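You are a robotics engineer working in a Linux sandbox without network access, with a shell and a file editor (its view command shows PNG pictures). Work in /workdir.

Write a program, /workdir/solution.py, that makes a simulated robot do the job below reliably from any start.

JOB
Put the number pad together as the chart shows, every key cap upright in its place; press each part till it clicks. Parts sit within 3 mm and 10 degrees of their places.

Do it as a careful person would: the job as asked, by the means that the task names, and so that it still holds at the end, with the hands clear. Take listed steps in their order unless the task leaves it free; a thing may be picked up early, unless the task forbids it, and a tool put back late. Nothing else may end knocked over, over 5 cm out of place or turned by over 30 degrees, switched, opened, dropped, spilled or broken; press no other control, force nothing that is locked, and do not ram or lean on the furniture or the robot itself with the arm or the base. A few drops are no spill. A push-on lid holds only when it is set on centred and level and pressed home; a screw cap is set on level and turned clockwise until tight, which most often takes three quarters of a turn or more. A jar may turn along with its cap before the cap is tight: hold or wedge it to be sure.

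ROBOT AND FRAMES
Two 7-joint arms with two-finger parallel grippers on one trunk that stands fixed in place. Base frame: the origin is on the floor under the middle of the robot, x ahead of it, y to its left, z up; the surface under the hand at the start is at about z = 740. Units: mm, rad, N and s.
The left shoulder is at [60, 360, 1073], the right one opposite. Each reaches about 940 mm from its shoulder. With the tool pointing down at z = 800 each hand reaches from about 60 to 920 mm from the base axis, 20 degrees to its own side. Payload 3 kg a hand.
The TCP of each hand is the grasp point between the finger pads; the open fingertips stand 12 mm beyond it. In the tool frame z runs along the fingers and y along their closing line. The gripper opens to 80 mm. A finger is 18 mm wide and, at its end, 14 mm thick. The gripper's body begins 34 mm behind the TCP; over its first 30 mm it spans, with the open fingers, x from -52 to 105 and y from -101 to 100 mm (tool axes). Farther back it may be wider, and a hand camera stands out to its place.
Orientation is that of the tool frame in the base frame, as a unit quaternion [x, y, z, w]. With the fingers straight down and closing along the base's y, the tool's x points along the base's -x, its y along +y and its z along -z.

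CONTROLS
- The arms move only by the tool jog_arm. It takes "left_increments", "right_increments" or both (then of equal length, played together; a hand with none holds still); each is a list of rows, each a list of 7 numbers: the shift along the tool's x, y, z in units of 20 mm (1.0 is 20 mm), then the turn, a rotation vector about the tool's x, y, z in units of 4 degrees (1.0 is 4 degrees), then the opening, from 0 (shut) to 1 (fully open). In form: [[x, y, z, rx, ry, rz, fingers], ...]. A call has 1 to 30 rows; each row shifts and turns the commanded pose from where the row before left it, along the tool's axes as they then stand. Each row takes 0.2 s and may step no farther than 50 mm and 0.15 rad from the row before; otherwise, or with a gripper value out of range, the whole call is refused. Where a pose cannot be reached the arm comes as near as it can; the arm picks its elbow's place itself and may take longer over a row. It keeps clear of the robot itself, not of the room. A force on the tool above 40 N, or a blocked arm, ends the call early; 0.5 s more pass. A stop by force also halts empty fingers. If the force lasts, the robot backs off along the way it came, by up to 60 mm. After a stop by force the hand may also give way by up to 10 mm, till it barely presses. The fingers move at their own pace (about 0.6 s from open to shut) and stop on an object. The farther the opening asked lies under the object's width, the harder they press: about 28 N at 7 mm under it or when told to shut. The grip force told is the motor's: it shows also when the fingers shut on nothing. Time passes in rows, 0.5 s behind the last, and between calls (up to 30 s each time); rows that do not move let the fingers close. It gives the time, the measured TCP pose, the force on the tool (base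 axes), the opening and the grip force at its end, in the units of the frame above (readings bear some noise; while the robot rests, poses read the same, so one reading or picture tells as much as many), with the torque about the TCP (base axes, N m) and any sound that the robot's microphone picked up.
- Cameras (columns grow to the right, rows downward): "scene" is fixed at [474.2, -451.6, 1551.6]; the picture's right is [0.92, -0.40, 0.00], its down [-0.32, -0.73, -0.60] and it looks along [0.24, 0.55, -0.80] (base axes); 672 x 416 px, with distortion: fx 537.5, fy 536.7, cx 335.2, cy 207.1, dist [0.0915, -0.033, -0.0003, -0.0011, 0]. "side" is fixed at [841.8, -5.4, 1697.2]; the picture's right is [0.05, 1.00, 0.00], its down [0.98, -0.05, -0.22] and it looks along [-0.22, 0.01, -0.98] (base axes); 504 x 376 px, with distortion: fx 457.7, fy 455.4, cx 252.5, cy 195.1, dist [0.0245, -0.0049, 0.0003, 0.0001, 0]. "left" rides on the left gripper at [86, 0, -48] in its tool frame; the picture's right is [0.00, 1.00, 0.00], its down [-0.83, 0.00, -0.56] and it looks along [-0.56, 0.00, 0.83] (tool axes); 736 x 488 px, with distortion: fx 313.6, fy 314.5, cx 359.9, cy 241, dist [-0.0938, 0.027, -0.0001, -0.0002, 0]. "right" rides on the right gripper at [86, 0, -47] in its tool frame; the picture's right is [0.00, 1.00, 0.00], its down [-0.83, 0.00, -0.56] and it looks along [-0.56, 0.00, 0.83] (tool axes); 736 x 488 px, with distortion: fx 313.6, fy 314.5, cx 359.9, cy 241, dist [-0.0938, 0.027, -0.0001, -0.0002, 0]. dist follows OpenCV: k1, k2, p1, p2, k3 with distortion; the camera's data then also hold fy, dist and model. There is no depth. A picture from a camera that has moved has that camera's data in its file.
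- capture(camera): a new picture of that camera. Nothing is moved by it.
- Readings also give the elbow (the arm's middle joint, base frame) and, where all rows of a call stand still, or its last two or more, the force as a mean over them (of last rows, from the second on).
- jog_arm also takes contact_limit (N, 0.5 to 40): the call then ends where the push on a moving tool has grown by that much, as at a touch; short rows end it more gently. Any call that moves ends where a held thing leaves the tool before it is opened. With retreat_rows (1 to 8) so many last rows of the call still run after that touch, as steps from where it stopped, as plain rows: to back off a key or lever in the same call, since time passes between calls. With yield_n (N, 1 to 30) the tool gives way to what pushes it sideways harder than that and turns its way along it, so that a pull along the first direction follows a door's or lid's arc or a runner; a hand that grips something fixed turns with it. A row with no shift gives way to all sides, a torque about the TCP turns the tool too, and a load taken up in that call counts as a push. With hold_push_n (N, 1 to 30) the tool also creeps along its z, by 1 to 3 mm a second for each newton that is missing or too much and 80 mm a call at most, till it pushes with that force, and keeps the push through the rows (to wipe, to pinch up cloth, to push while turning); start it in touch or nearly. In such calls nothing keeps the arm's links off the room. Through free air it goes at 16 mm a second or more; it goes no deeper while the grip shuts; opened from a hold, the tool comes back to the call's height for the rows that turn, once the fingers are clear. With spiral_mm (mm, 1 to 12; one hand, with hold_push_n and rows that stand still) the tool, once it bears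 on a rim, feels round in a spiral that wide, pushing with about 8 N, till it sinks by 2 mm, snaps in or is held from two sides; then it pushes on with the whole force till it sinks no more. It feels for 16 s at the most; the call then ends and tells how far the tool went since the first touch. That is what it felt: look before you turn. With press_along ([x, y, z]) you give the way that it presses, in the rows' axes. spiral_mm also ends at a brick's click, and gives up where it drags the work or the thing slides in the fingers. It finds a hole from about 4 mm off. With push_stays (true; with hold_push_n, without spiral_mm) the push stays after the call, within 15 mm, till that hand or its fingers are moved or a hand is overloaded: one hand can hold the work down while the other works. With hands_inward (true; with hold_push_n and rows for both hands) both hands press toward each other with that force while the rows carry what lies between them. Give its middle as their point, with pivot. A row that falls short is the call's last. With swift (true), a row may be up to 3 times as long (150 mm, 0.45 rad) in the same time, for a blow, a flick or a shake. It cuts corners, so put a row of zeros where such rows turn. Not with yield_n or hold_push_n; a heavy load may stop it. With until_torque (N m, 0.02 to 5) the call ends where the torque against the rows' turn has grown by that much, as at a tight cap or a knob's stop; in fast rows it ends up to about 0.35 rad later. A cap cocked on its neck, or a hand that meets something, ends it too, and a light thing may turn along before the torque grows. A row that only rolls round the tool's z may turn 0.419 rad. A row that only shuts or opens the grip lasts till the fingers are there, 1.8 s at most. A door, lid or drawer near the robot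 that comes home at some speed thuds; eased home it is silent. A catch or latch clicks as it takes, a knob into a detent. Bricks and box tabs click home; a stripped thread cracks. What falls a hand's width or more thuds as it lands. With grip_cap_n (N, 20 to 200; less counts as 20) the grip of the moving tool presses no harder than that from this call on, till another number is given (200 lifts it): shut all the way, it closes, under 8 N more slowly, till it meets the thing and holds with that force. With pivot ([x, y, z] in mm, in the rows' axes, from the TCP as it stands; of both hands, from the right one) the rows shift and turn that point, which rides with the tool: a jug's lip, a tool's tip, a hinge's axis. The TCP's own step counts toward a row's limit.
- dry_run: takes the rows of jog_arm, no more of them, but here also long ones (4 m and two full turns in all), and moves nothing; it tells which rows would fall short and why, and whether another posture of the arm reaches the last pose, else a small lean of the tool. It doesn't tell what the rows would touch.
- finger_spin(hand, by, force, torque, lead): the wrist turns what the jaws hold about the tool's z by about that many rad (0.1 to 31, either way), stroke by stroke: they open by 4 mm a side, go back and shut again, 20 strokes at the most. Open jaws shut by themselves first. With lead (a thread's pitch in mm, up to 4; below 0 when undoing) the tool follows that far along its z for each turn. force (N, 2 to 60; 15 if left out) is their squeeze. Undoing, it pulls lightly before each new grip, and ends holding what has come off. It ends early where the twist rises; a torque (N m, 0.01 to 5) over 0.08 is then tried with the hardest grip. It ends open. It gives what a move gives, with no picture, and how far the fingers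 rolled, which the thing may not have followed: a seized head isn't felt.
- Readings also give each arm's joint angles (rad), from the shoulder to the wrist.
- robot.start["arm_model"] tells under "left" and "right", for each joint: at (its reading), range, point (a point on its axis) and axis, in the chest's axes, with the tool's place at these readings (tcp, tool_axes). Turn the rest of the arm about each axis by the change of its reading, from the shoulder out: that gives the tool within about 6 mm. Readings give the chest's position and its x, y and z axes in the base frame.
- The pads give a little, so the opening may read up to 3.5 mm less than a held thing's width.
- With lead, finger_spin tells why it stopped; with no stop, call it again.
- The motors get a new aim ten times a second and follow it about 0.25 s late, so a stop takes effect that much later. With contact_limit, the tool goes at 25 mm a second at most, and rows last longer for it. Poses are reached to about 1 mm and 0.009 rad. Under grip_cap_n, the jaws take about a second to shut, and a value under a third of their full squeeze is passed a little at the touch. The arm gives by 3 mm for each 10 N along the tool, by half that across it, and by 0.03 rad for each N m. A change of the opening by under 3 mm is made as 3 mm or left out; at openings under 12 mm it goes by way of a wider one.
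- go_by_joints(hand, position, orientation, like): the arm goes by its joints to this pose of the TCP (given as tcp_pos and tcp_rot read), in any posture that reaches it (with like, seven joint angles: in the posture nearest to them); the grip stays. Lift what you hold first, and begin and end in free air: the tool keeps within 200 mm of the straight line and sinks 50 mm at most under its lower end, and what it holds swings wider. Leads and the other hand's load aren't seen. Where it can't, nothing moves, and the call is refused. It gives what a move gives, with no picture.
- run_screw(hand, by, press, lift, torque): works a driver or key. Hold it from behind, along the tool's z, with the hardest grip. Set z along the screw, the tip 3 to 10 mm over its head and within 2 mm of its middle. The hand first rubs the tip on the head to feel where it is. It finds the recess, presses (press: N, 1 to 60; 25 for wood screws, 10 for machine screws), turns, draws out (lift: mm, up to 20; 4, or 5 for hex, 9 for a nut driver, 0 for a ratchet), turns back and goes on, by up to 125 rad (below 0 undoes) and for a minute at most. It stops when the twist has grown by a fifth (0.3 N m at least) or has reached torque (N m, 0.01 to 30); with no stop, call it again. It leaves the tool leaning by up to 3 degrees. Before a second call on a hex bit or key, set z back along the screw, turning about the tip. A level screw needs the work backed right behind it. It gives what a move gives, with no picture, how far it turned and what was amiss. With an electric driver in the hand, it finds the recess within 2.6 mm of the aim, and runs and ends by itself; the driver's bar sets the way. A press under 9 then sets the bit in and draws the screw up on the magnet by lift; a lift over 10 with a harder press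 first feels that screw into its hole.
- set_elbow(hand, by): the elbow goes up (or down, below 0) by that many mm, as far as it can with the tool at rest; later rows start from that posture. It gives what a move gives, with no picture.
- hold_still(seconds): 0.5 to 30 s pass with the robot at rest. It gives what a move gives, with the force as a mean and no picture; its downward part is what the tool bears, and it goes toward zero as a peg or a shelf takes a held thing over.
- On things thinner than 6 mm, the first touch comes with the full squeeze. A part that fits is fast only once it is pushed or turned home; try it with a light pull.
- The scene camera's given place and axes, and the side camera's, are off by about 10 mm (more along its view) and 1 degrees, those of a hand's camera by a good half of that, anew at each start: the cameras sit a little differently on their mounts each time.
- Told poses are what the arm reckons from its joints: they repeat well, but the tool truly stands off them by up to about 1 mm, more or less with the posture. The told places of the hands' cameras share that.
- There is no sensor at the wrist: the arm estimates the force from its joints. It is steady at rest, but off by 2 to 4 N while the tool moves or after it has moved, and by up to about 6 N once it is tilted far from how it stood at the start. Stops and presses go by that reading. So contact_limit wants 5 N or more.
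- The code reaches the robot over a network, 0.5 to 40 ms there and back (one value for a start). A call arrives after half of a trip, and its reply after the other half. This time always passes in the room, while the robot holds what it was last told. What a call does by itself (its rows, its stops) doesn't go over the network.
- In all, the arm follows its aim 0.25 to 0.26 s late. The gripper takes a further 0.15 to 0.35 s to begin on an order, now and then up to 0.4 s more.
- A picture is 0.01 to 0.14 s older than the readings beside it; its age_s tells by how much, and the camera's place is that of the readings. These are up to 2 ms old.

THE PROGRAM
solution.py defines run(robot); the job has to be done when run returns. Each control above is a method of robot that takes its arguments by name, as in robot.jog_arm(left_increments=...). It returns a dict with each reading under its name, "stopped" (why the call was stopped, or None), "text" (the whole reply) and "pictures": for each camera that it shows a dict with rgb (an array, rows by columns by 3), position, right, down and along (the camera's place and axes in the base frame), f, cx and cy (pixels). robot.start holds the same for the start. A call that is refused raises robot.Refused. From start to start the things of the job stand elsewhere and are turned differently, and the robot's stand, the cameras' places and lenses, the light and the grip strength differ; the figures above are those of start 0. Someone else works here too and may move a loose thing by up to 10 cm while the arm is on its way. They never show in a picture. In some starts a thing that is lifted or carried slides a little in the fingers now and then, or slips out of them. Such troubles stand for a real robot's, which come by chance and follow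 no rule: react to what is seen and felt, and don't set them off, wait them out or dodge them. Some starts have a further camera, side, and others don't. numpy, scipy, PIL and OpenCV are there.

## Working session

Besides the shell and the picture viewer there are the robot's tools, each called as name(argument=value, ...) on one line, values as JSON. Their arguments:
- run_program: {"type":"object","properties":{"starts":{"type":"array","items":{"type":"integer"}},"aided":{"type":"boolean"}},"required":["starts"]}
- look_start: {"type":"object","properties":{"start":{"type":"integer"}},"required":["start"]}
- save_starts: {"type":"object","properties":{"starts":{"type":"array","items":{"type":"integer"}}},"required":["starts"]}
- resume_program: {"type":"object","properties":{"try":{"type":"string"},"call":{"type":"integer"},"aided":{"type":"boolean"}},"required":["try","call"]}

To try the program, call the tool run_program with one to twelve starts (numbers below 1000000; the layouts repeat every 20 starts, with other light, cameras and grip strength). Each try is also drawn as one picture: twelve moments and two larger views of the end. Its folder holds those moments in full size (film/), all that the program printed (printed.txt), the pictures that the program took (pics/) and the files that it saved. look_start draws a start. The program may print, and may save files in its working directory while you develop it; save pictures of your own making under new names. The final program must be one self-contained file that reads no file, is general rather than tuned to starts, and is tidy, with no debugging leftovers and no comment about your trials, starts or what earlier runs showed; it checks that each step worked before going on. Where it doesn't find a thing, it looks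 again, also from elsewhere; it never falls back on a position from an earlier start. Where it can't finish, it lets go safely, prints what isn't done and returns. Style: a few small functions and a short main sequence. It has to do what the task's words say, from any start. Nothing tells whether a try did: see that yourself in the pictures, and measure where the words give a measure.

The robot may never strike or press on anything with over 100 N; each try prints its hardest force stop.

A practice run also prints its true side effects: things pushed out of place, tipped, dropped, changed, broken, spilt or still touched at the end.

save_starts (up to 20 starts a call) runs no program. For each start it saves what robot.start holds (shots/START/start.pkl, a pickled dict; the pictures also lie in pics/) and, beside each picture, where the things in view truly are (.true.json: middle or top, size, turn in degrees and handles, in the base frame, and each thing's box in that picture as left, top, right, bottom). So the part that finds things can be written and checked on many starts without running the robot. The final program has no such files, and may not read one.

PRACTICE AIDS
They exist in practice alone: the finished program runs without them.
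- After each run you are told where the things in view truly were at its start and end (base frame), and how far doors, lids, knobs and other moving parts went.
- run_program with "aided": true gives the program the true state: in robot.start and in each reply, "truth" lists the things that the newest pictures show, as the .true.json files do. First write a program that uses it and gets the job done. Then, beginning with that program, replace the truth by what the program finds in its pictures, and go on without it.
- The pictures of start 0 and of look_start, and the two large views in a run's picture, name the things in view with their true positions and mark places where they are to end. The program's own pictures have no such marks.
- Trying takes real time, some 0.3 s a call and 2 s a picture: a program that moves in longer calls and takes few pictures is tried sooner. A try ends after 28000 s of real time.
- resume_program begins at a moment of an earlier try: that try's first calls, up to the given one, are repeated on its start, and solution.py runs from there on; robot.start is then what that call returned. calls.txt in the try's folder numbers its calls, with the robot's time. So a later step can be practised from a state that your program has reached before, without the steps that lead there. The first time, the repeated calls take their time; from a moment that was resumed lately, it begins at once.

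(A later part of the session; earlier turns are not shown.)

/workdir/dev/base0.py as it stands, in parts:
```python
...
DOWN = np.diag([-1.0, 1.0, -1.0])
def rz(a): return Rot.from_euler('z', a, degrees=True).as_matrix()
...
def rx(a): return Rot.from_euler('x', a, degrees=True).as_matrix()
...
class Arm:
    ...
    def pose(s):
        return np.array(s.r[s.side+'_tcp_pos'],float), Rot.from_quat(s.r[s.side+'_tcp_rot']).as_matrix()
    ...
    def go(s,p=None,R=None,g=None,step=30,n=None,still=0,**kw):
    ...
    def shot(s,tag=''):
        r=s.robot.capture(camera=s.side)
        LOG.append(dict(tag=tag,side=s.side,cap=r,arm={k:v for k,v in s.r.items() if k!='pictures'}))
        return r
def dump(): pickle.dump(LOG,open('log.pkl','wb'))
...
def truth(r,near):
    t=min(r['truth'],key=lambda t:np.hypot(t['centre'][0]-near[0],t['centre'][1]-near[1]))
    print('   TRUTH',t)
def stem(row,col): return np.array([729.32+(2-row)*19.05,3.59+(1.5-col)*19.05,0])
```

run_program(starts=[0], aided=true)

```text
start 0: the program ran to its end; ended at 40 s after 26 calls; force stops 0; side effects: none; picture: runs/009_start0/film.png
truly, at the start (base frame, mm): penlight cell middle [849.0, 135.0, 757.0], turned -90.0 degrees; cell cover middle [849.0, -135.0, 755.0], turned -86.0 degrees; key cap middle [672.0, 168.0, 755.0], turned -92.0 degrees; key cap middle [789.0, -157.0, 755.0], turned -68.0 degrees; key cap middle [674.0, 222.0, 755.0], turned -68.0 degrees; key cap middle [787.0, 226.0, 755.0], turned -85.0 degrees; key cap middle [728.0, 113.0, 755.0], turned -89.0 degrees; key cap middle [734.0, -100.0, 755.0], turned 6.0 degrees; key cap middle [673.0, 110.0, 755.0], turned -101.0 degrees; key cap middle [729.0, 227.0, 755.0], turned -82.0 degrees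; key cap middle [730.0, 169.0, 755.0], turned -112.0 degrees; key cap middle [729.0, -216.0, 755.0], turned -10.0 degrees; key cap middle [673.0, -216.0, 755.0], turned -75.0 degrees; key cap middle [790.0, -215.0, 755.0], turned -108.0 degrees; key cap middle [731.0, -157.0, 755.0], turned -74.0 degrees; wide key cap middle [790.0, 111.0, 755.0], turned -109.0 degrees
truly, at the end (base frame, mm): penlight cell middle [849.0, 135.0, 757.0], turned -90.0 degrees; cell cover middle [849.0, -135.0, 755.0], turned -86.0 degrees; key cap middle [671.0, 168.0, 755.0], turned -92.0 degrees; key cap middle [789.0, -157.0, 755.0], turned -68.0 degrees; key cap middle [674.0, 222.0, 755.0], turned -68.0 degrees; key cap middle [787.0, 226.0, 755.0], turned -85.0 degrees; key cap middle [740.0, 28.0, 777.0], turned -94.0 degrees; key cap middle [733.0, -100.0, 755.0], turned 6.0 degrees; key cap middle [673.0, 110.0, 755.0], turned -101.0 degrees; key cap middle [729.0, 227.0, 755.0], turned -82.0 degrees; key cap middle [730.0, 169.0, 755.0], turned -112.0 degrees; key cap middle [729.0, -216.0, 755.0], turned -10.0 degrees; key cap middle [673.0, -216.0, 755.0], turned -75.0 degrees; key cap middle [790.0, -215.0, 755.0], turned -108.0 degrees; key cap middle [731.0, -157.0, 755.0], turned -74.0 degrees; wide key cap middle [790.0, 111.0, 755.0], turned -109.0 degrees
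g 0 err [ 0.23 -0.37  0.6 ] [0.   0.11 0.11] F [0.2, 0.6, -0.4] gap 16.4 16.4 t 9.5  []
left go [748.4  32.2 795. ] g 0 err [ 0.03 -0.27  0.3 ] [0.   0.11 0.11] F [0.3, -0.7, 0.2] gap 16.4 16.5 t 10.4  []
   TRUTH {'name': 'key cap', 'centre': [748.0, 32.0, 787.0], 'size': [18.0, 18.0, 10.0], 'yaw': -90.0, 'tilt': 0, 'foot_top_z': [781.0, 792.0]}
left go [748.4  32.2 795. ] g 24.0 err [ 0.03 -0.27  0.2 ] [0.   0.11 0.11] F [0.1, -0.6, 0.4] gap 24.4 0.0 t 11.6  []
left go [748.4  32.2 810. ] g 24.0 err [ 0.43 -0.07 -0.6 ] [0.   0.11 0.11] F [0.7, -0.1, -0.7] gap 24.4 0.0 t 12.3  []
   TRUTH {'name': 'key cap', 'centre': [742.0, 27.0, 776.0], 'size': [18.0, 18.0, 10.0], 'yaw': -85.0, 'tilt': 31, 'foot_top_z': [765.0, 787.0]}
left go [748.4  32.2 810. ] g 0 err [ 0.63 -0.47  0.  ] [0.   0.11 0.11] F [1.0, 1.3, -0.3] gap 0.0 11.5 t 14.2  []
left go [748.4  32.2 796. ] g 0 err [-0.17  0.03  1.7 ] [0.   0.11 0.11] F [-0.8, 0.9, 3.2] gap 0.0 11.6 t 14.9  []
left go [748.4  32.2 796. ] g 0 err [ 1.13 -0.87  1.4 ] [-0.11 -0.11  0.11] F [-1.3, 0.8, 6.0] gap 0.0 11.9 t 17.5  []
    6 []
left go [749.5  31.3 797.4] g 0 err [ 0.2 -0.2 -0.1] [-0.23 -0.23  0.11] F [-0.8, -0.4, 8.7] gap 0.0 11.4 t 20.0  []
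    9 []
left go [749.7  31.1 797.3] g 0 err [ 0.8 -0.2 -0.3] [-0.34 -0.46  0.11] F [-0.2, -0.8, 11.9] gap 0.0 12.2 t 22.5  []
    12 []
left go [750.5  30.9 797. ] g 0 err [ 0.9 -0.4 -0.2] [-0.34 -0.46  0.11] F [0.1, 0.5, 14.8] gap 0.0 11.6 t 25.0  []
    15 []
left go [751.4  30.5 796.8] g 0 err [ 0.7 -1.4 -0.4] [-0.46 -0.57  0.11] F [3.3, -1.0, 17.2] gap 0.0 12.2 t 27.6  []
    18 []
left go [752.1  29.1 796.4] g 0 err [ 0.2 -0.2 -0.3] [-0.46 -0.57  0.  ] F [1.4, -1.6, 21.2] gap 0.0 11.8 t 30.1  []
    21 []
left go [752.3  28.9 796.1] g 0 err [ 0.   0.1 -0.1] [-0.46 -0.57  0.11] F [0.9, 0.2, 23.0] gap 0.0 12.1 t 32.6  []
    24 []
left go [752.3  29.  796. ] g 0 err [ 0.1  0.  -0.1] [-0.46 -0.57  0.11] F [-0.2, 1.0, 27.0] gap 0.0 12.2 t 35.1  []
    27 []
left go [752.4  29.  795.9] g 0 err [ 0.2  0.  -0.1] [-0.46 -0.57  0.11] F [-1.5, 1.5, 30.1] gap 0.0 12.5 t 37.6  []
    30 []
left go [748.4  32.2 810. ] g 0 err [ -1.37   3.53 -13.2 ] [-0.11 -0.46  0.23] F [3.4, 1.3, 10.4] gap 0.0 11.9 t 38.3  []
left go [748.4  32.2 810. ] g 24.0 err [ -1.77   3.63 -13.1 ] [ 0.   -0.34  0.23] F [0.9, -0.2, -0.2] gap 24.0 0.1 t 40.1  []
   TRUTH {'name': 'key cap', 'centre': [740.0, 28.0, 777.0], 'size': [18.0, 18.0, 10.0], 'yaw': -94.0, 'tilt': 16, 'foot_top_z': [769.0, 786.0]}
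```

```bash
cd /workdir; cut -c1-400 runs/009_start0/printed.txt | tail -32
```

```text
left go [727.7 112.5 762.5] g 24.0 err [0.3 0.  0.2] [-0.12  0.34  0.15] F [-1.5, -0.3, 0.2] gap 24.0 0.1 t 4.8  []
left go [727.7 112.5 762.5] g 0 err [1.1 0.4 1.9] [-0.11 -0.    0.15] F [-0.8, -0.7, 3.0] gap 16.4 16.8 t 7.0  []
left go [727.7 112.5 810. ] g 0 err [ 0.3  0.3 -0.2] [-0.12  0.11  0.15] F [0.2, 1.1, -0.9] gap 16.4 16.6 t 8.3  []
left go [748.4  32.2 810. ] g 0 err [ 0.23 -0.37  0.6 ] [0.   0.11 0.11] F [0.2, 0.6, -0.4] gap 16.4 16.4 t 9.5  []
left go [748.4  32.2 795. ] g 0 err [ 0.03 -0.27  0.3 ] [0.   0.11 0.11] F [0.3, -0.7, 0.2] gap 16.4 16.5 t 10.4  []
   TRUTH {'name': 'key cap', 'centre': [748.0, 32.0, 787.0], 'size': [18.0, 18.0, 10.0], 'yaw': -90.0, 'tilt': 0, 'foot_top_z': [781.0, 792.0]}
left go [748.4  32.2 795. ] g 24.0 err [ 0.03 -0.27  0.2 ] [0.   0.11 0.11] F [0.1, -0.6, 0.4] gap 24.4 0.0 t 11.6  []
left go [748.4  32.2 810. ] g 24.0 err [ 0.43 -0.07 -0.6 ] [0.   0.11 0.11] F [0.7, -0.1, -0.7] gap 24.4 0.0 t 12.3  []
   TRUTH {'name': 'key cap', 'centre': [742.0, 27.0, 776.0], 'size': [18.0, 18.0, 10.0], 'yaw': -85.0, 'tilt': 31, 'foot_top_z': [765.0, 787.0]}
left go [748.4  32.2 810. ] g 0 err [ 0.63 -0.47  0.  ] [0.   0.11 0.11] F [1.0, 1.3, -0.3] gap 0.0 11.5 t 14.2  []
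left go [748.4  32.2 796. ] g 0 err [-0.17  0.03  1.7 ] [0.   0.11 0.11] F [-0.8, 0.9, 3.2] gap 0.0 11.6 t 14.9  []
left go [748.4  32.2 796. ] g 0 err [ 1.13 -0.87  1.4 ] [-0.11 -0.11  0.11] F [-1.3, 0.8, 6.0] gap 0.0 11.9 t 17.5  []
    6 []
left go [749.5  31.3 797.4] g 0 err [ 0.2 -0.2 -0.1] [-0.23 -0.23  0.11] F [-0.8, -0.4, 8.7] gap 0.0 11.4 t 20.0  []
    9 []
left go [749.7  31.1 797.3] g 0 err [ 0.8 -0.2 -0.3] [-0.34 -0.46  0.11] F [-0.2, -0.8, 11.9] gap 0.0 12.2 t 22.5  []
    12 []
left go [750.5  30.9 797. ] g 0 err [ 0.9 -0.4 -0.2] [-0.34 -0.46  0.11] F [0.1, 0.5, 14.8] gap 0.0 11.6 t 25.0  []
    15 []
left go [751.4  30.5 796.8] g 0 err [ 0.7 -1.4 -0.4] [-0.46 -0.57  0.11] F [3.3, -1.0, 17.2] gap 0.0 12.2 t 27.6  []
    18 []
left go [752.1  29.1 796.4] g 0 err [ 0.2 -0.2 -0.3] [-0.46 -0.57  0.  ] F [1.4, -1.6, 21.2] gap 0.0 11.8 t 30.1  []
    21 []
left go [752.3  28.9 796.1] g 0 err [ 0.   0.1 -0.1] [-0.46 -0.57  0.11] F [0.9, 0.2, 23.0] gap 0.0 12.1 t 32.6  []
    24 []
left go [752.3  29.  796. ] g 0 err [ 0.1  0.  -0.1] [-0.46 -0.57  0.11] F [-0.2, 1.0, 27.0] gap 0.0 12.2 t 35.1  []
    27 []
left go [752.4  29.  795.9] g 0 err [ 0.2  0.  -0.1] [-0.46 -0.57  0.11] F [-1.5, 1.5, 30.1] gap 0.0 12.5 t 37.6  []
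    30 []
left go [748.4  32.2 810. ] g 0 err [ -1.37   3.53 -13.2 ] [-0.11 -0.46  0.23] F [3.4, 1.3, 10.4] gap 0.0 11.9 t 38.3  []
left go [748.4  32.2 810. ] g 24.0 err [ -1.77   3.63 -13.1 ] [ 0.   -0.34  0.23] F [0.9, -0.2, -0.2] gap 24.0 0.1 t 40.1  []
   TRUTH {'name': 'key cap', 'centre': [740.0, 28.0, 777.0], 'size': [18.0, 18.0, 10.0], 'yaw': -94.0, 'tilt': 16, 'foot_top_z': [769.0, 786.0]}
```

```bash
cd /workdir; cat dev/base0.py > solution.py; cat >> solution.py <<'E'
def run(robot):
    L=Arm(robot,'left')
    x,y,yaw=728,113,-89
    c=np.array([x-0.3,y-0.5,0])
    L.go(c+[0,0,800],rz(yaw+90)@DOWN,g=0.3,grip_cap_n=20)
    L.go(c+[0,0,762],still=1)
    L.go(g=0,n=1,still=5)
    L.go(c+[0,0,810],still=2)
    s=stem(4,0.5)
    L.go(s+[0,0,810],DOWN); L.shot('over')
    offs=[(d,0) for d in (0,.5,1,1.5,2,2.5,3,4,6,-.5,-1,-1.5,-2,-2.5,-3,-4)]+[(0,d) for d in (.5,1,1.5,2,2.5,3,4,-.5,-1,-1.5,-2,-2.5,-3,0)]
    for off in offs:
        L.go(s+[*off,790],n=1); a,_=L.pose()
        r=L.go(s+[*off,783],n=7,still=1); b,_=L.pose()
        print('PROBE',off,np.round(a-s,1),np.round(b-s,1),r['left_force'],r['left_finger_gap'],'snap' in r['text'])
        L.go(L.p+[0,0,7],n=1)
    L.shot('end')
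    dump()
E
```

```text
(no output)
```

run_program(starts=[0], aided=true)

```text
start 0: the program ran to its end; ended at 117 s after 97 calls; force stops 0; side effects: pad key4 is still touched; picture: runs/010_start0/film.png
truly, at the start (base frame, mm): penlight cell middle [849.0, 135.0, 757.0], turned -90.0 degrees; cell cover middle [849.0, -135.0, 755.0], turned -86.0 degrees; key cap middle [672.0, 168.0, 755.0], turned -92.0 degrees; key cap middle [789.0, -157.0, 755.0], turned -68.0 degrees; key cap middle [674.0, 222.0, 755.0], turned -68.0 degrees; key cap middle [787.0, 226.0, 755.0], turned -85.0 degrees; key cap middle [728.0, 113.0, 755.0], turned -89.0 degrees; key cap middle [734.0, -100.0, 755.0], turned 6.0 degrees; key cap middle [673.0, 110.0, 755.0], turned -101.0 degrees; key cap middle [729.0, 227.0, 755.0], turned -82.0 degrees; key cap middle [730.0, 169.0, 755.0], turned -112.0 degrees; key cap middle [729.0, -216.0, 755.0], turned -10.0 degrees; key cap middle [673.0, -216.0, 755.0], turned -75.0 degrees; key cap middle [790.0, -215.0, 755.0], turned -108.0 degrees; key cap middle [731.0, -157.0, 755.0], turned -74.0 degrees; wide key cap middle [790.0, 111.0, 755.0], turned -109.0 degrees
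truly, at the end (base frame, mm): penlight cell middle [849.0, 135.0, 757.0], turned -90.0 degrees; cell cover middle [849.0, -135.0, 755.0], turned -86.0 degrees; key cap middle [672.0, 168.0, 755.0], turned -92.0 degrees; key cap middle [789.0, -157.0, 755.0], turned -68.0 degrees; key cap middle [674.0, 222.0, 755.0], turned -68.0 degrees; key cap middle [787.0, 226.0, 755.0], turned -85.0 degrees; key cap middle [691.0, 23.0, 781.0], turned -90.0 degrees; key cap middle [734.0, -100.0, 755.0], turned 6.0 degrees; key cap middle [673.0, 110.0, 755.0], turned -101.0 degrees; key cap middle [729.0, 227.0, 755.0], turned -82.0 degrees; key cap middle [730.0, 169.0, 755.0], turned -112.0 degrees; key cap middle [729.0, -216.0, 755.0], turned -10.0 degrees; key cap middle [673.0, -216.0, 755.0], turned -75.0 degrees; key cap middle [790.0, -215.0, 755.0], turned -108.0 degrees; key cap middle [731.0, -157.0, 755.0], turned -74.0 degrees; wide key cap middle [790.0, 111.0, 755.0], turned -109.0 degrees
.000e-01  7.901e+02] [8.000e-01 6.000e-01 7.863e+02] [-0.3, 4.5, 5.2] 16.5 False
left go [691.2  21.6 790. ] g 0 err [0.08 0.16 0.7 ] [0.11 0.   0.23] F [0.9, 0.8, -1.0] gap 16.5 18.2 t 98.8  []
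left go [691.2  21.1 790. ] g 0 err [-0.22 -0.44  0.6 ] [0.11 0.   0.23] F [0.9, -0.4, -1.1] gap 16.5 18.1 t 99.5  []
left go [691.2  21.1 783. ] g 0 err [ 0.58 -0.34  5.  ] [ 0.   -0.23  0.23] F [-0.1, 0.0, 6.2] gap 16.5 17.8 t 101.6  []
PROBE (0, -1.5) [-2.000e-01 -1.900e+00  7.906e+02] [ 6.00e-01 -1.80e+00  7.88e+02] [-0.1, 0.0, 6.2] 16.5 False
left go [691.2  21.1 790. ] g 0 err [-0.32  0.26 -0.5 ] [0.11 0.11 0.23] F [1.5, -0.7, -0.2] gap 16.5 18.1 t 102.4  []
left go [691.2  20.6 790. ] g 0 err [-0.42  0.46  0.6 ] [0.11 0.   0.23] F [1.1, -0.2, -0.6] gap 16.5 18.2 t 103.1  []
left go [691.2  20.6 783. ] g 0 err [ 0.48 -0.24  4.8 ] [ 0.   -0.23  0.23] F [0.0, 0.2, 6.9] gap 16.5 18.0 t 105.2  []
PROBE (0, -2) [-4.000e-01 -1.500e+00  7.906e+02] [ 5.000e-01 -2.200e+00  7.878e+02] [0.0, 0.2, 6.9] 16.5 False
left go [691.2  20.6 790. ] g 0 err [ 0.28 -0.14  0.2 ] [0.11 0.   0.23] F [0.1, 0.7, -0.3] gap 16.5 18.0 t 105.9  []
left go [691.2  20.1 790. ] g 0 err [0.28 0.16 0.4 ] [0.11 0.   0.23] F [-0.6, 0.0, -0.6] gap 16.5 18.2 t 106.6  []
left go [691.2  20.1 783. ] g 0 err [ 0.78 -0.24  4.9 ] [ 0.   -0.23  0.23] F [0.2, 0.5, 6.9] gap 16.5 17.7 t 108.8  []
PROBE (0, -2.5) [ 3.000e-01 -2.300e+00  7.904e+02] [  0.8  -2.7 787.9] [0.2, 0.5, 6.9] 16.5 False
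left go [691.2  20.1 790. ] g 0 err [-0.22  0.46 -0.3 ] [0.11 0.11 0.23] F [0.7, -1.0, -0.1] gap 16.5 18.2 t 109.5  []
left go [691.2  19.6 790. ] g 0 err [ 0.18 -0.74  0.8 ] [0.11 0.11 0.23] F [0.8, 0.9, -1.0] gap 16.5 17.8 t 110.2  []
left go [691.2  19.6 783. ] g 0 err [ 0.88 -0.34  4.7 ] [ 0.   -0.23  0.23] F [-2.0, 1.2, 6.8] gap 16.5 18.6 t 112.3  []
PROBE (0, -3) [ 2.000e-01 -3.700e+00  7.908e+02] [  0.9  -3.3 787.7] [-2.0, 1.2, 6.8] 16.5 False
left go [691.2  19.6 790. ] g 0 err [-0.42  0.46  0.2 ] [0.11 0.11 0.23] F [-0.9, -1.1, -0.5] gap 16.5 17.8 t 113.0  []
left go [691.2  22.6 790. ] g 0 err [-0.72  0.06  0.1 ] [0.11 0.11 0.23] F [0.1, -0.9, 0.7] gap 16.5 18.1 t 113.8  []
left go [691.2  22.6 783. ] g 0 err [0.28 0.76 2.7 ] [0.11 0.   0.23] F [-1.6, 1.3, 2.5] gap 16.5 17.8 t 115.9  []
PROBE (0, 0) [-7.000e-01  1.000e-01  7.901e+02] [3.000e-01 8.000e-01 7.857e+02] [-1.6, 1.3, 2.5] 16.5 False
left go [691.2  22.6 790. ] g 0 err [-0.32  0.16 -0.3 ] [0.11 0.11 0.23] F [0.0, 0.6, -0.1] gap 16.5 18.0 t 116.6  []
```

```bash
cd /workdir; head -5 runs/010_start0/printed.txt; grep -E "PROBE|stopped" runs/010_start0/printed.txt | cut -c1-200
```

```text
left go [727.7 112.5 800. ] g 24.0 err [-0.1 -0.2  0.6] [0.23 0.   0.03] F [-1.1, -1.1, -0.8] gap 24.0 0.1 t 3.1  []
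left go [727.7 112.5 762. ] g 24.0 err [-0.1 -0.1  0.2] [0.11 0.12 0.03] F [-0.5, -1.3, 0.3] gap 24.0 0.0 t 4.2  []
left go [727.7 112.5 762. ] g 0 err [ 0.3 -0.2  1.6] [0.11 0.   0.03] F [0.1, 1.6, 2.9] gap 16.6 18.0 t 6.3  []
left go [727.7 112.5 810. ] g 0 err [-0.3 -0.3  0.7] [0.11 0.   0.03] F [0.3, -0.8, -0.3] gap 16.6 18.3 t 7.6  []
left go [691.2  22.6 810. ] g 0 err [0.38 0.86 0.  ] [0.23 0.11 0.34] F [1.2, 0.0, -0.9] gap 16.6 18.2 t 9.0  []
PROBE (0, 0) [1.000e-01 2.000e-01 7.908e+02] [3.000e-01 1.000e-01 7.842e+02] [-0.1, 0.0, 2.6] 16.6 False
PROBE (0.5, 0) [-1.000e-01  4.000e-01  7.902e+02] [4.000e-01 2.000e-01 7.841e+02] [-0.3, 0.5, 1.0] 16.6 False
PROBE (1, 0) [ 1.200e+00 -2.000e-01  7.903e+02] [ 8.000e-01 -3.000e-01  7.859e+02] [-3.5, 1.9, 6.0] 16.6 False
PROBE (1.5, 0) [  0.9  -0.  790.6] [ 1.300e+00 -4.000e-01  7.861e+02] [-4.5, 1.3, 6.4] 16.6 False
PROBE (2, 0) [ 2.200e+00 -3.000e-01  7.902e+02] [ 1.40e+00 -6.00e-01  7.86e+02] [-4.1, 1.0, 5.1] 16.6 False
PROBE (2.5, 0) [2.500e+00 1.000e-01 7.901e+02] [ 3.000e+00 -1.000e-01  7.877e+02] [-0.1, 1.2, 4.9] 16.6 False
PROBE (3, 0) [3.300e+00 2.000e-01 7.911e+02] [ 3.500e+00 -4.000e-01  7.878e+02] [0.0, 1.0, 6.2] 16.6 False
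PROBE (4, 0) [ 3.300e+00 -4.000e-01  7.904e+02] [ 4.400e+00 -3.000e-01  7.877e+02] [-1.7, 1.2, 6.6] 16.6 False
PROBE (6, 0) [  6.1  -0.  789.9] [ 6.40e+00 -1.00e-01  7.88e+02] [-1.0, 0.3, 7.4] 16.6 False
PROBE (-0.5, 0) [-1.0e+00  2.0e-01  7.9e+02] [-3.000e-01  4.000e-01  7.842e+02] [1.3, -0.5, 1.3] 16.6 False
PROBE (-1, 0) [-2.000e-01  5.000e-01  7.906e+02] [-4.000e-01  6.000e-01  7.842e+02] [1.8, -0.3, 1.5] 16.6 False
PROBE (-1.5, 0) [-1.600e+00 -1.000e-01  7.905e+02] [-3.000e-01  5.000e-01  7.841e+02] [3.1, -0.8, 0.7] 16.6 False
PROBE (-2, 0) [-1.900e+00 -1.000e-01  7.903e+02] [-7.000e-01  2.000e-01  7.841e+02] [4.0, 0.6, 2.0] 16.6 False
PROBE (-2.5, 0) [-2.200e+00  1.000e-01  7.904e+02] [-9.000e-01  3.000e-01  7.861e+02] [3.9, 1.0, 3.5] 16.6 False
PROBE (-3, 0) [-3.000e+00  3.000e-01  7.905e+02] [-1.400e+00  1.000e-01  7.867e+02] [2.8, -0.1, 4.7] 16.6 False
PROBE (-4, 0) [-4.000e+00 -3.000e-01  7.903e+02] [-3.500e+00 -6.000e-01  7.879e+02] [0.1, -0.1, 7.3] 16.6 False
PROBE (0, 0.5) [-4.000e-01  8.000e-01  7.907e+02] [1.000e-01 1.000e-01 7.843e+02] [-0.3, 0.9, 2.4] 16.6 False
PROBE (0, 1) [2.000e-01 1.600e+00 7.899e+02] [-5.000e-01  7.000e-01  7.842e+02] [0.1, -2.9, 1.8] 16.6 False
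PROBE (0, 1.5) [-4.000e-01  1.300e+00  7.908e+02] [1.000e-01 1.200e+00 7.843e+02] [-0.2, 0.0, 2.8] 16.6 False
PROBE (0, 2) [1.000e-01 2.500e+00 7.901e+02] [-2.000e-01  1.800e+00  7.843e+02] [-0.7, -2.3, 1.2] 16.6 False
PROBE (0, 2.5) [-2.000e-01  2.000e+00  7.904e+02] [-2.00e-01  2.00e+00  7.84e+02] [-0.9, -2.7, 2.4] 16.6 False
PROBE (0, 3) [-3.000e-01  2.700e+00  7.905e+02] [-1.000e-01  1.900e+00  7.841e+02] [-0.1, -2.9, 2.0] 16.5 False
PROBE (0, 4) [5.000e-01 4.300e+00 7.902e+02] [6.000e-01 3.800e+00 7.879e+02] [0.7, -0.5, 5.5] 16.5 False
PROBE (0, -0.5) [-2.000e-01 -3.000e-01  7.908e+02] [1.000e+00 6.000e-01 7.863e+02] [-0.5, 4.3, 4.3] 16.5 False
PROBE (0, -1) [-3.000e-01 -4.000e-01  7.901e+02] [8.000e-01 6.000e-01 7.863e+02] [-0.3, 4.5, 5.2] 16.5 False
PROBE (0, -1.5) [-2.000e-01 -1.900e+00  7.906e+02] [ 6.00e-01 -1.80e+00  7.88e+02] [-0.1, 0.0, 6.2] 16.5 False
PROBE (0, -2) [-4.000e-01 -1.500e+00  7.906e+02] [ 5.000e-01 -2.200e+00  7.878e+02] [0.0, 0.2, 6.9] 16.5 False
PROBE (0, -2.5) [ 3.000e-01 -2.300e+00  7.904e+02] [  0.8  -2.7 787.9] [0.2, 0.5, 6.9] 16.5 False
PROBE (0, -3) [ 2.000e-01 -3.700e+00  7.908e+02] [  0.9  -3.3 787.7] [-2.0, 1.2, 6.8] 16.5 False
PROBE (0, 0) [-7.000e-01  1.000e-01  7.901e+02] [3.000e-01 8.000e-01 7.857e+02] [-1.6, 1.3, 2.5] 16.5 False
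```

```bash
cd /workdir; cat dev/base0.py > solution.py; cat >> solution.py <<'E'
def find(r,x,y):
    t=min(r['truth'],key=lambda t:np.hypot(t['centre'][0]-x,t['centre'][1]-y)); return t['centre'][0],t['centre'][1],t['yaw']
def run(robot):
    np.set_printoptions(suppress=True)
    L=Arm(robot,'left'); R=Arm(robot,'right')
    for (x,y),s,off in [((728,113),stem(1,0),(0,1)),((673,110),stem(1,2),(0,1)),((730,169),stem(2,1),(0,1))]:
        print('---',off)
        L.go([x,y,810],DOWN,g=0.3,grip_cap_n=20)
        x,y,yaw=find(L.shot('hover'),x,y)
        c=np.array([x-0.3,y-0.5,0])
        L.go(c+[0,0,800],rz(yaw+90)@DOWN)
        L.go(c+[0,0,762.5],still=1)
        L.go(g=0,n=1,still=5)
        L.go(c+[0,0,815],still=2)
        s=s+[*off,0]
        L.go(s+[0,0,815],DOWN); L.shot('over')
        L.go(s+[0,0,791]);
        L.go(s+[0,0,785],n=6,still=1); truth(L.shot('low'),s)
        L.go(g=0.27,n=1,still=1); 
        L.go(s+[0,0,810]); truth(L.shot('open'),s)
        L.go(g=0,still=2)
        L.go(s+[0,0,797]);
        for i in range(12):
            r=L.go(L.p+[0.25,0,-1.5],n=3,still=1)
        L.go(s+[0,0,810],g=0); L.go(g=.3); truth(L.shot('up'),s)
    x,y=672,168
    L.go([x,y,810],DOWN,g=0.3)
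    x,y,yaw=find(L.shot('hover'),x,y)
    c=np.array([x-0.3,y-0.5,0])
    L.go(c+[0,0,800],rz(yaw+90)@DOWN)
    L.go(c+[0,0,762.5],still=1)
    L.go(g=0,n=1,still=5)
    L.go(c+[0,0,850],still=2)
    L.go([600,40,1000],rx(-80)@DOWN)
    R.go([600,-150,1080],rx(40)@rz(90)@DOWN); R.shot('under')
    R.go([600,-60,1070],rx(30)@rz(90)@DOWN); R.shot('under')
    dump()
E
```

```text
(no output)
```

run_program(starts=[0], aided=true)

```text
start 0: the program ran to its end; ended at 120 s after 104 calls; force stops 0; side effects: pad key0 is still touched; picture: runs/011_start0/film.png
truly, at the start (base frame, mm): penlight cell middle [849.0, 135.0, 757.0], turned -90.0 degrees; cell cover middle [849.0, -135.0, 755.0], turned -86.0 degrees; key cap middle [672.0, 168.0, 755.0], turned -92.0 degrees; key cap middle [789.0, -157.0, 755.0], turned -68.0 degrees; key cap middle [674.0, 222.0, 755.0], turned -68.0 degrees; key cap middle [787.0, 226.0, 755.0], turned -85.0 degrees; key cap middle [728.0, 113.0, 755.0], turned -89.0 degrees; key cap middle [734.0, -100.0, 755.0], turned 6.0 degrees; key cap middle [673.0, 110.0, 755.0], turned -101.0 degrees; key cap middle [729.0, 227.0, 755.0], turned -82.0 degrees; key cap middle [730.0, 169.0, 755.0], turned -112.0 degrees; key cap middle [729.0, -216.0, 755.0], turned -10.0 degrees; key cap middle [673.0, -216.0, 755.0], turned -75.0 degrees; key cap middle [790.0, -215.0, 755.0], turned -108.0 degrees; key cap middle [731.0, -157.0, 755.0], turned -74.0 degrees; wide key cap middle [790.0, 111.0, 755.0], turned -109.0 degrees
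truly, at the end (base frame, mm): penlight cell middle [850.0, 135.0, 757.0], turned -90.0 degrees; cell cover middle [850.0, -135.0, 755.0], turned -86.0 degrees; key cap middle [601.0, 34.0, 999.0], turned -89.0 degrees; key cap middle [790.0, -157.0, 755.0], turned -68.0 degrees; key cap middle [675.0, 222.0, 755.0], turned -68.0 degrees; key cap middle [788.0, 225.0, 755.0], turned -85.0 degrees; key cap middle [751.0, 33.0, 777.0], turned -90.0 degrees; key cap middle [734.0, -100.0, 755.0], turned 6.0 degrees; key cap middle [751.0, -5.0, 777.0], turned -89.0 degrees; key cap middle [730.0, 227.0, 755.0], turned -82.0 degrees; key cap middle [731.0, 14.0, 777.0], turned -90.0 degrees; key cap middle [730.0, -216.0, 755.0], turned -10.0 degrees; key cap middle [674.0, -217.0, 755.0], turned -75.0 degrees; key cap middle [791.0, -215.0, 755.0], turned -108.0 degrees; key cap middle [732.0, -158.0, 755.0], turned -74.0 degrees; wide key cap middle [791.0, 111.0, 755.0], turned -109.0 degrees
'heard: snap']
left go [730.1  14.1 792.5] g 0 err [ 1.23 -0.21  1.9 ] [0.   0.11 0.23] F [-1.5, -0.3, 4.3] gap 0.0 0.1 t 90.0  []
left go [730.3  14.1 791. ] g 0 err [ 1.18 -0.12  3.1 ] [0.   0.23 0.11] F [-6.5, 0.5, 8.8] gap 0.0 0.1 t 91.4  []
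left go [730.6  14.1 789.5] g 0 err [ 1.13 -0.12  4.6 ] [0.   0.23 0.11] F [-7.4, 1.1, 10.5] gap 0.0 0.0 t 92.7  []
left go [730.8  14.1 788. ] g 0 err [ 0.88 -0.12  6.1 ] [0.   0.23 0.11] F [-8.4, 1.7, 12.3] gap 0.0 0.0 t 94.0  []
left go [731.1  14.1 786.5] g 0 err [ 0.63 -0.21  7.5 ] [0.   0.23 0.11] F [-10.1, 2.7, 16.0] gap 0.0 0.1 t 95.3  []
left go [731.3  14.1 785. ] g 0 err [ 0.48 -0.21  9.  ] [0.   0.23 0.11] F [-11.0, 3.1, 17.7] gap 0.0 0.0 t 96.7  []
left go [731.6  14.1 783.5] g 0 err [ 0.23 -0.31 10.5 ] [0.   0.23 0.11] F [-12.7, 4.1, 21.2] gap 0.0 0.1 t 98.0  []
left go [731.8  14.1 782. ] g 0 err [ 0.38 -0.62 12.1 ] [0.   0.34 0.11] F [-16.2, 5.8, 23.9] gap 0.0 0.0 t 99.3  []
left go [732.1  14.1 780.5] g 0 err [ 0.43 -0.81 13.5 ] [0.   0.34 0.11] F [-18.3, 7.0, 27.5] gap 0.0 0.1 t 100.6  []
left go [732.3  14.1 779. ] g 0 err [ 0.28 -0.81 15.  ] [0.   0.34 0.11] F [-20.0, 6.1, 29.3] gap 0.0 0.3 t 101.9  []
left go [729.3  14.1 810. ] g 0 err [ 2.58 -0.42 -0.8 ] [0.   0.11 0.23] F [0.5, -0.2, -0.7] gap 0.0 0.2 t 102.8  []
left go [729.3  14.1 810. ] g 24.0 err [ 2.48 -0.31 -0.8 ] [0.   0.11 0.23] F [0.6, -0.6, -0.1] gap 24.0 0.1 t 104.0  []
   TRUTH {'name': 'key cap', 'centre': [731.0, 14.0, 777.0], 'size': [18.0, 18.0, 10.0], 'yaw': -90.0, 'tilt': 0, 'foot_top_z': [772.0, 782.0]}
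left go [672. 168. 810.] g 24.0 err [ 0.8 -0.2  0.4] [-0.11  0.    0.23] F [0.6, -1.5, -1.6] gap 24.0 0.0 t 105.7  []
left go [671.7 167.5 800. ] g 24.0 err [ 1.9 -0.2  0. ] [0.   0.   0.17] F [0.6, 1.3, 1.2] gap 24.0 0.1 t 106.5  []
left go [671.7 167.5 762.5] g 24.0 err [ 1.4 -0.2 -0.3] [0.   0.11 0.17] F [-0.7, -0.2, 1.7] gap 24.0 0.1 t 107.6  []
left go [671.7 167.5 762.5] g 0 err [ 1.3 -0.1 -0.3] [0.   0.11 0.17] F [0.0, -0.2, 0.3] gap 16.9 16.5 t 109.9  []
left go [671.7 167.5 850. ] g 0 err [ 1.5 -0.1 -0.4] [0.   0.11 0.17] F [-1.6, 0.0, -0.6] gap 16.9 16.7 t 111.4  []
left go [ 600.   40. 1000.] g 0 err [ 1.8  0.4 -0.1] [-0.18  0.16  0.01] F [0.3, 2.1, 0.9] gap 16.9 16.6 t 114.5  []
right go [ 600. -150. 1080.] g 80 err [0.1 0.5 0.5] [ 0.02 -0.08  0.23] F [-0.3, 0.4, -0.8] gap 80.0 0.0 t 118.0  []
right go [ 600.  -60. 1070.] g 80 err [-0.3  0.8 -0.7] [-0.08 -0.08 -0.02] F [0.1, 0.1, -0.4] gap 80.0 0.0 t 119.5  []
```

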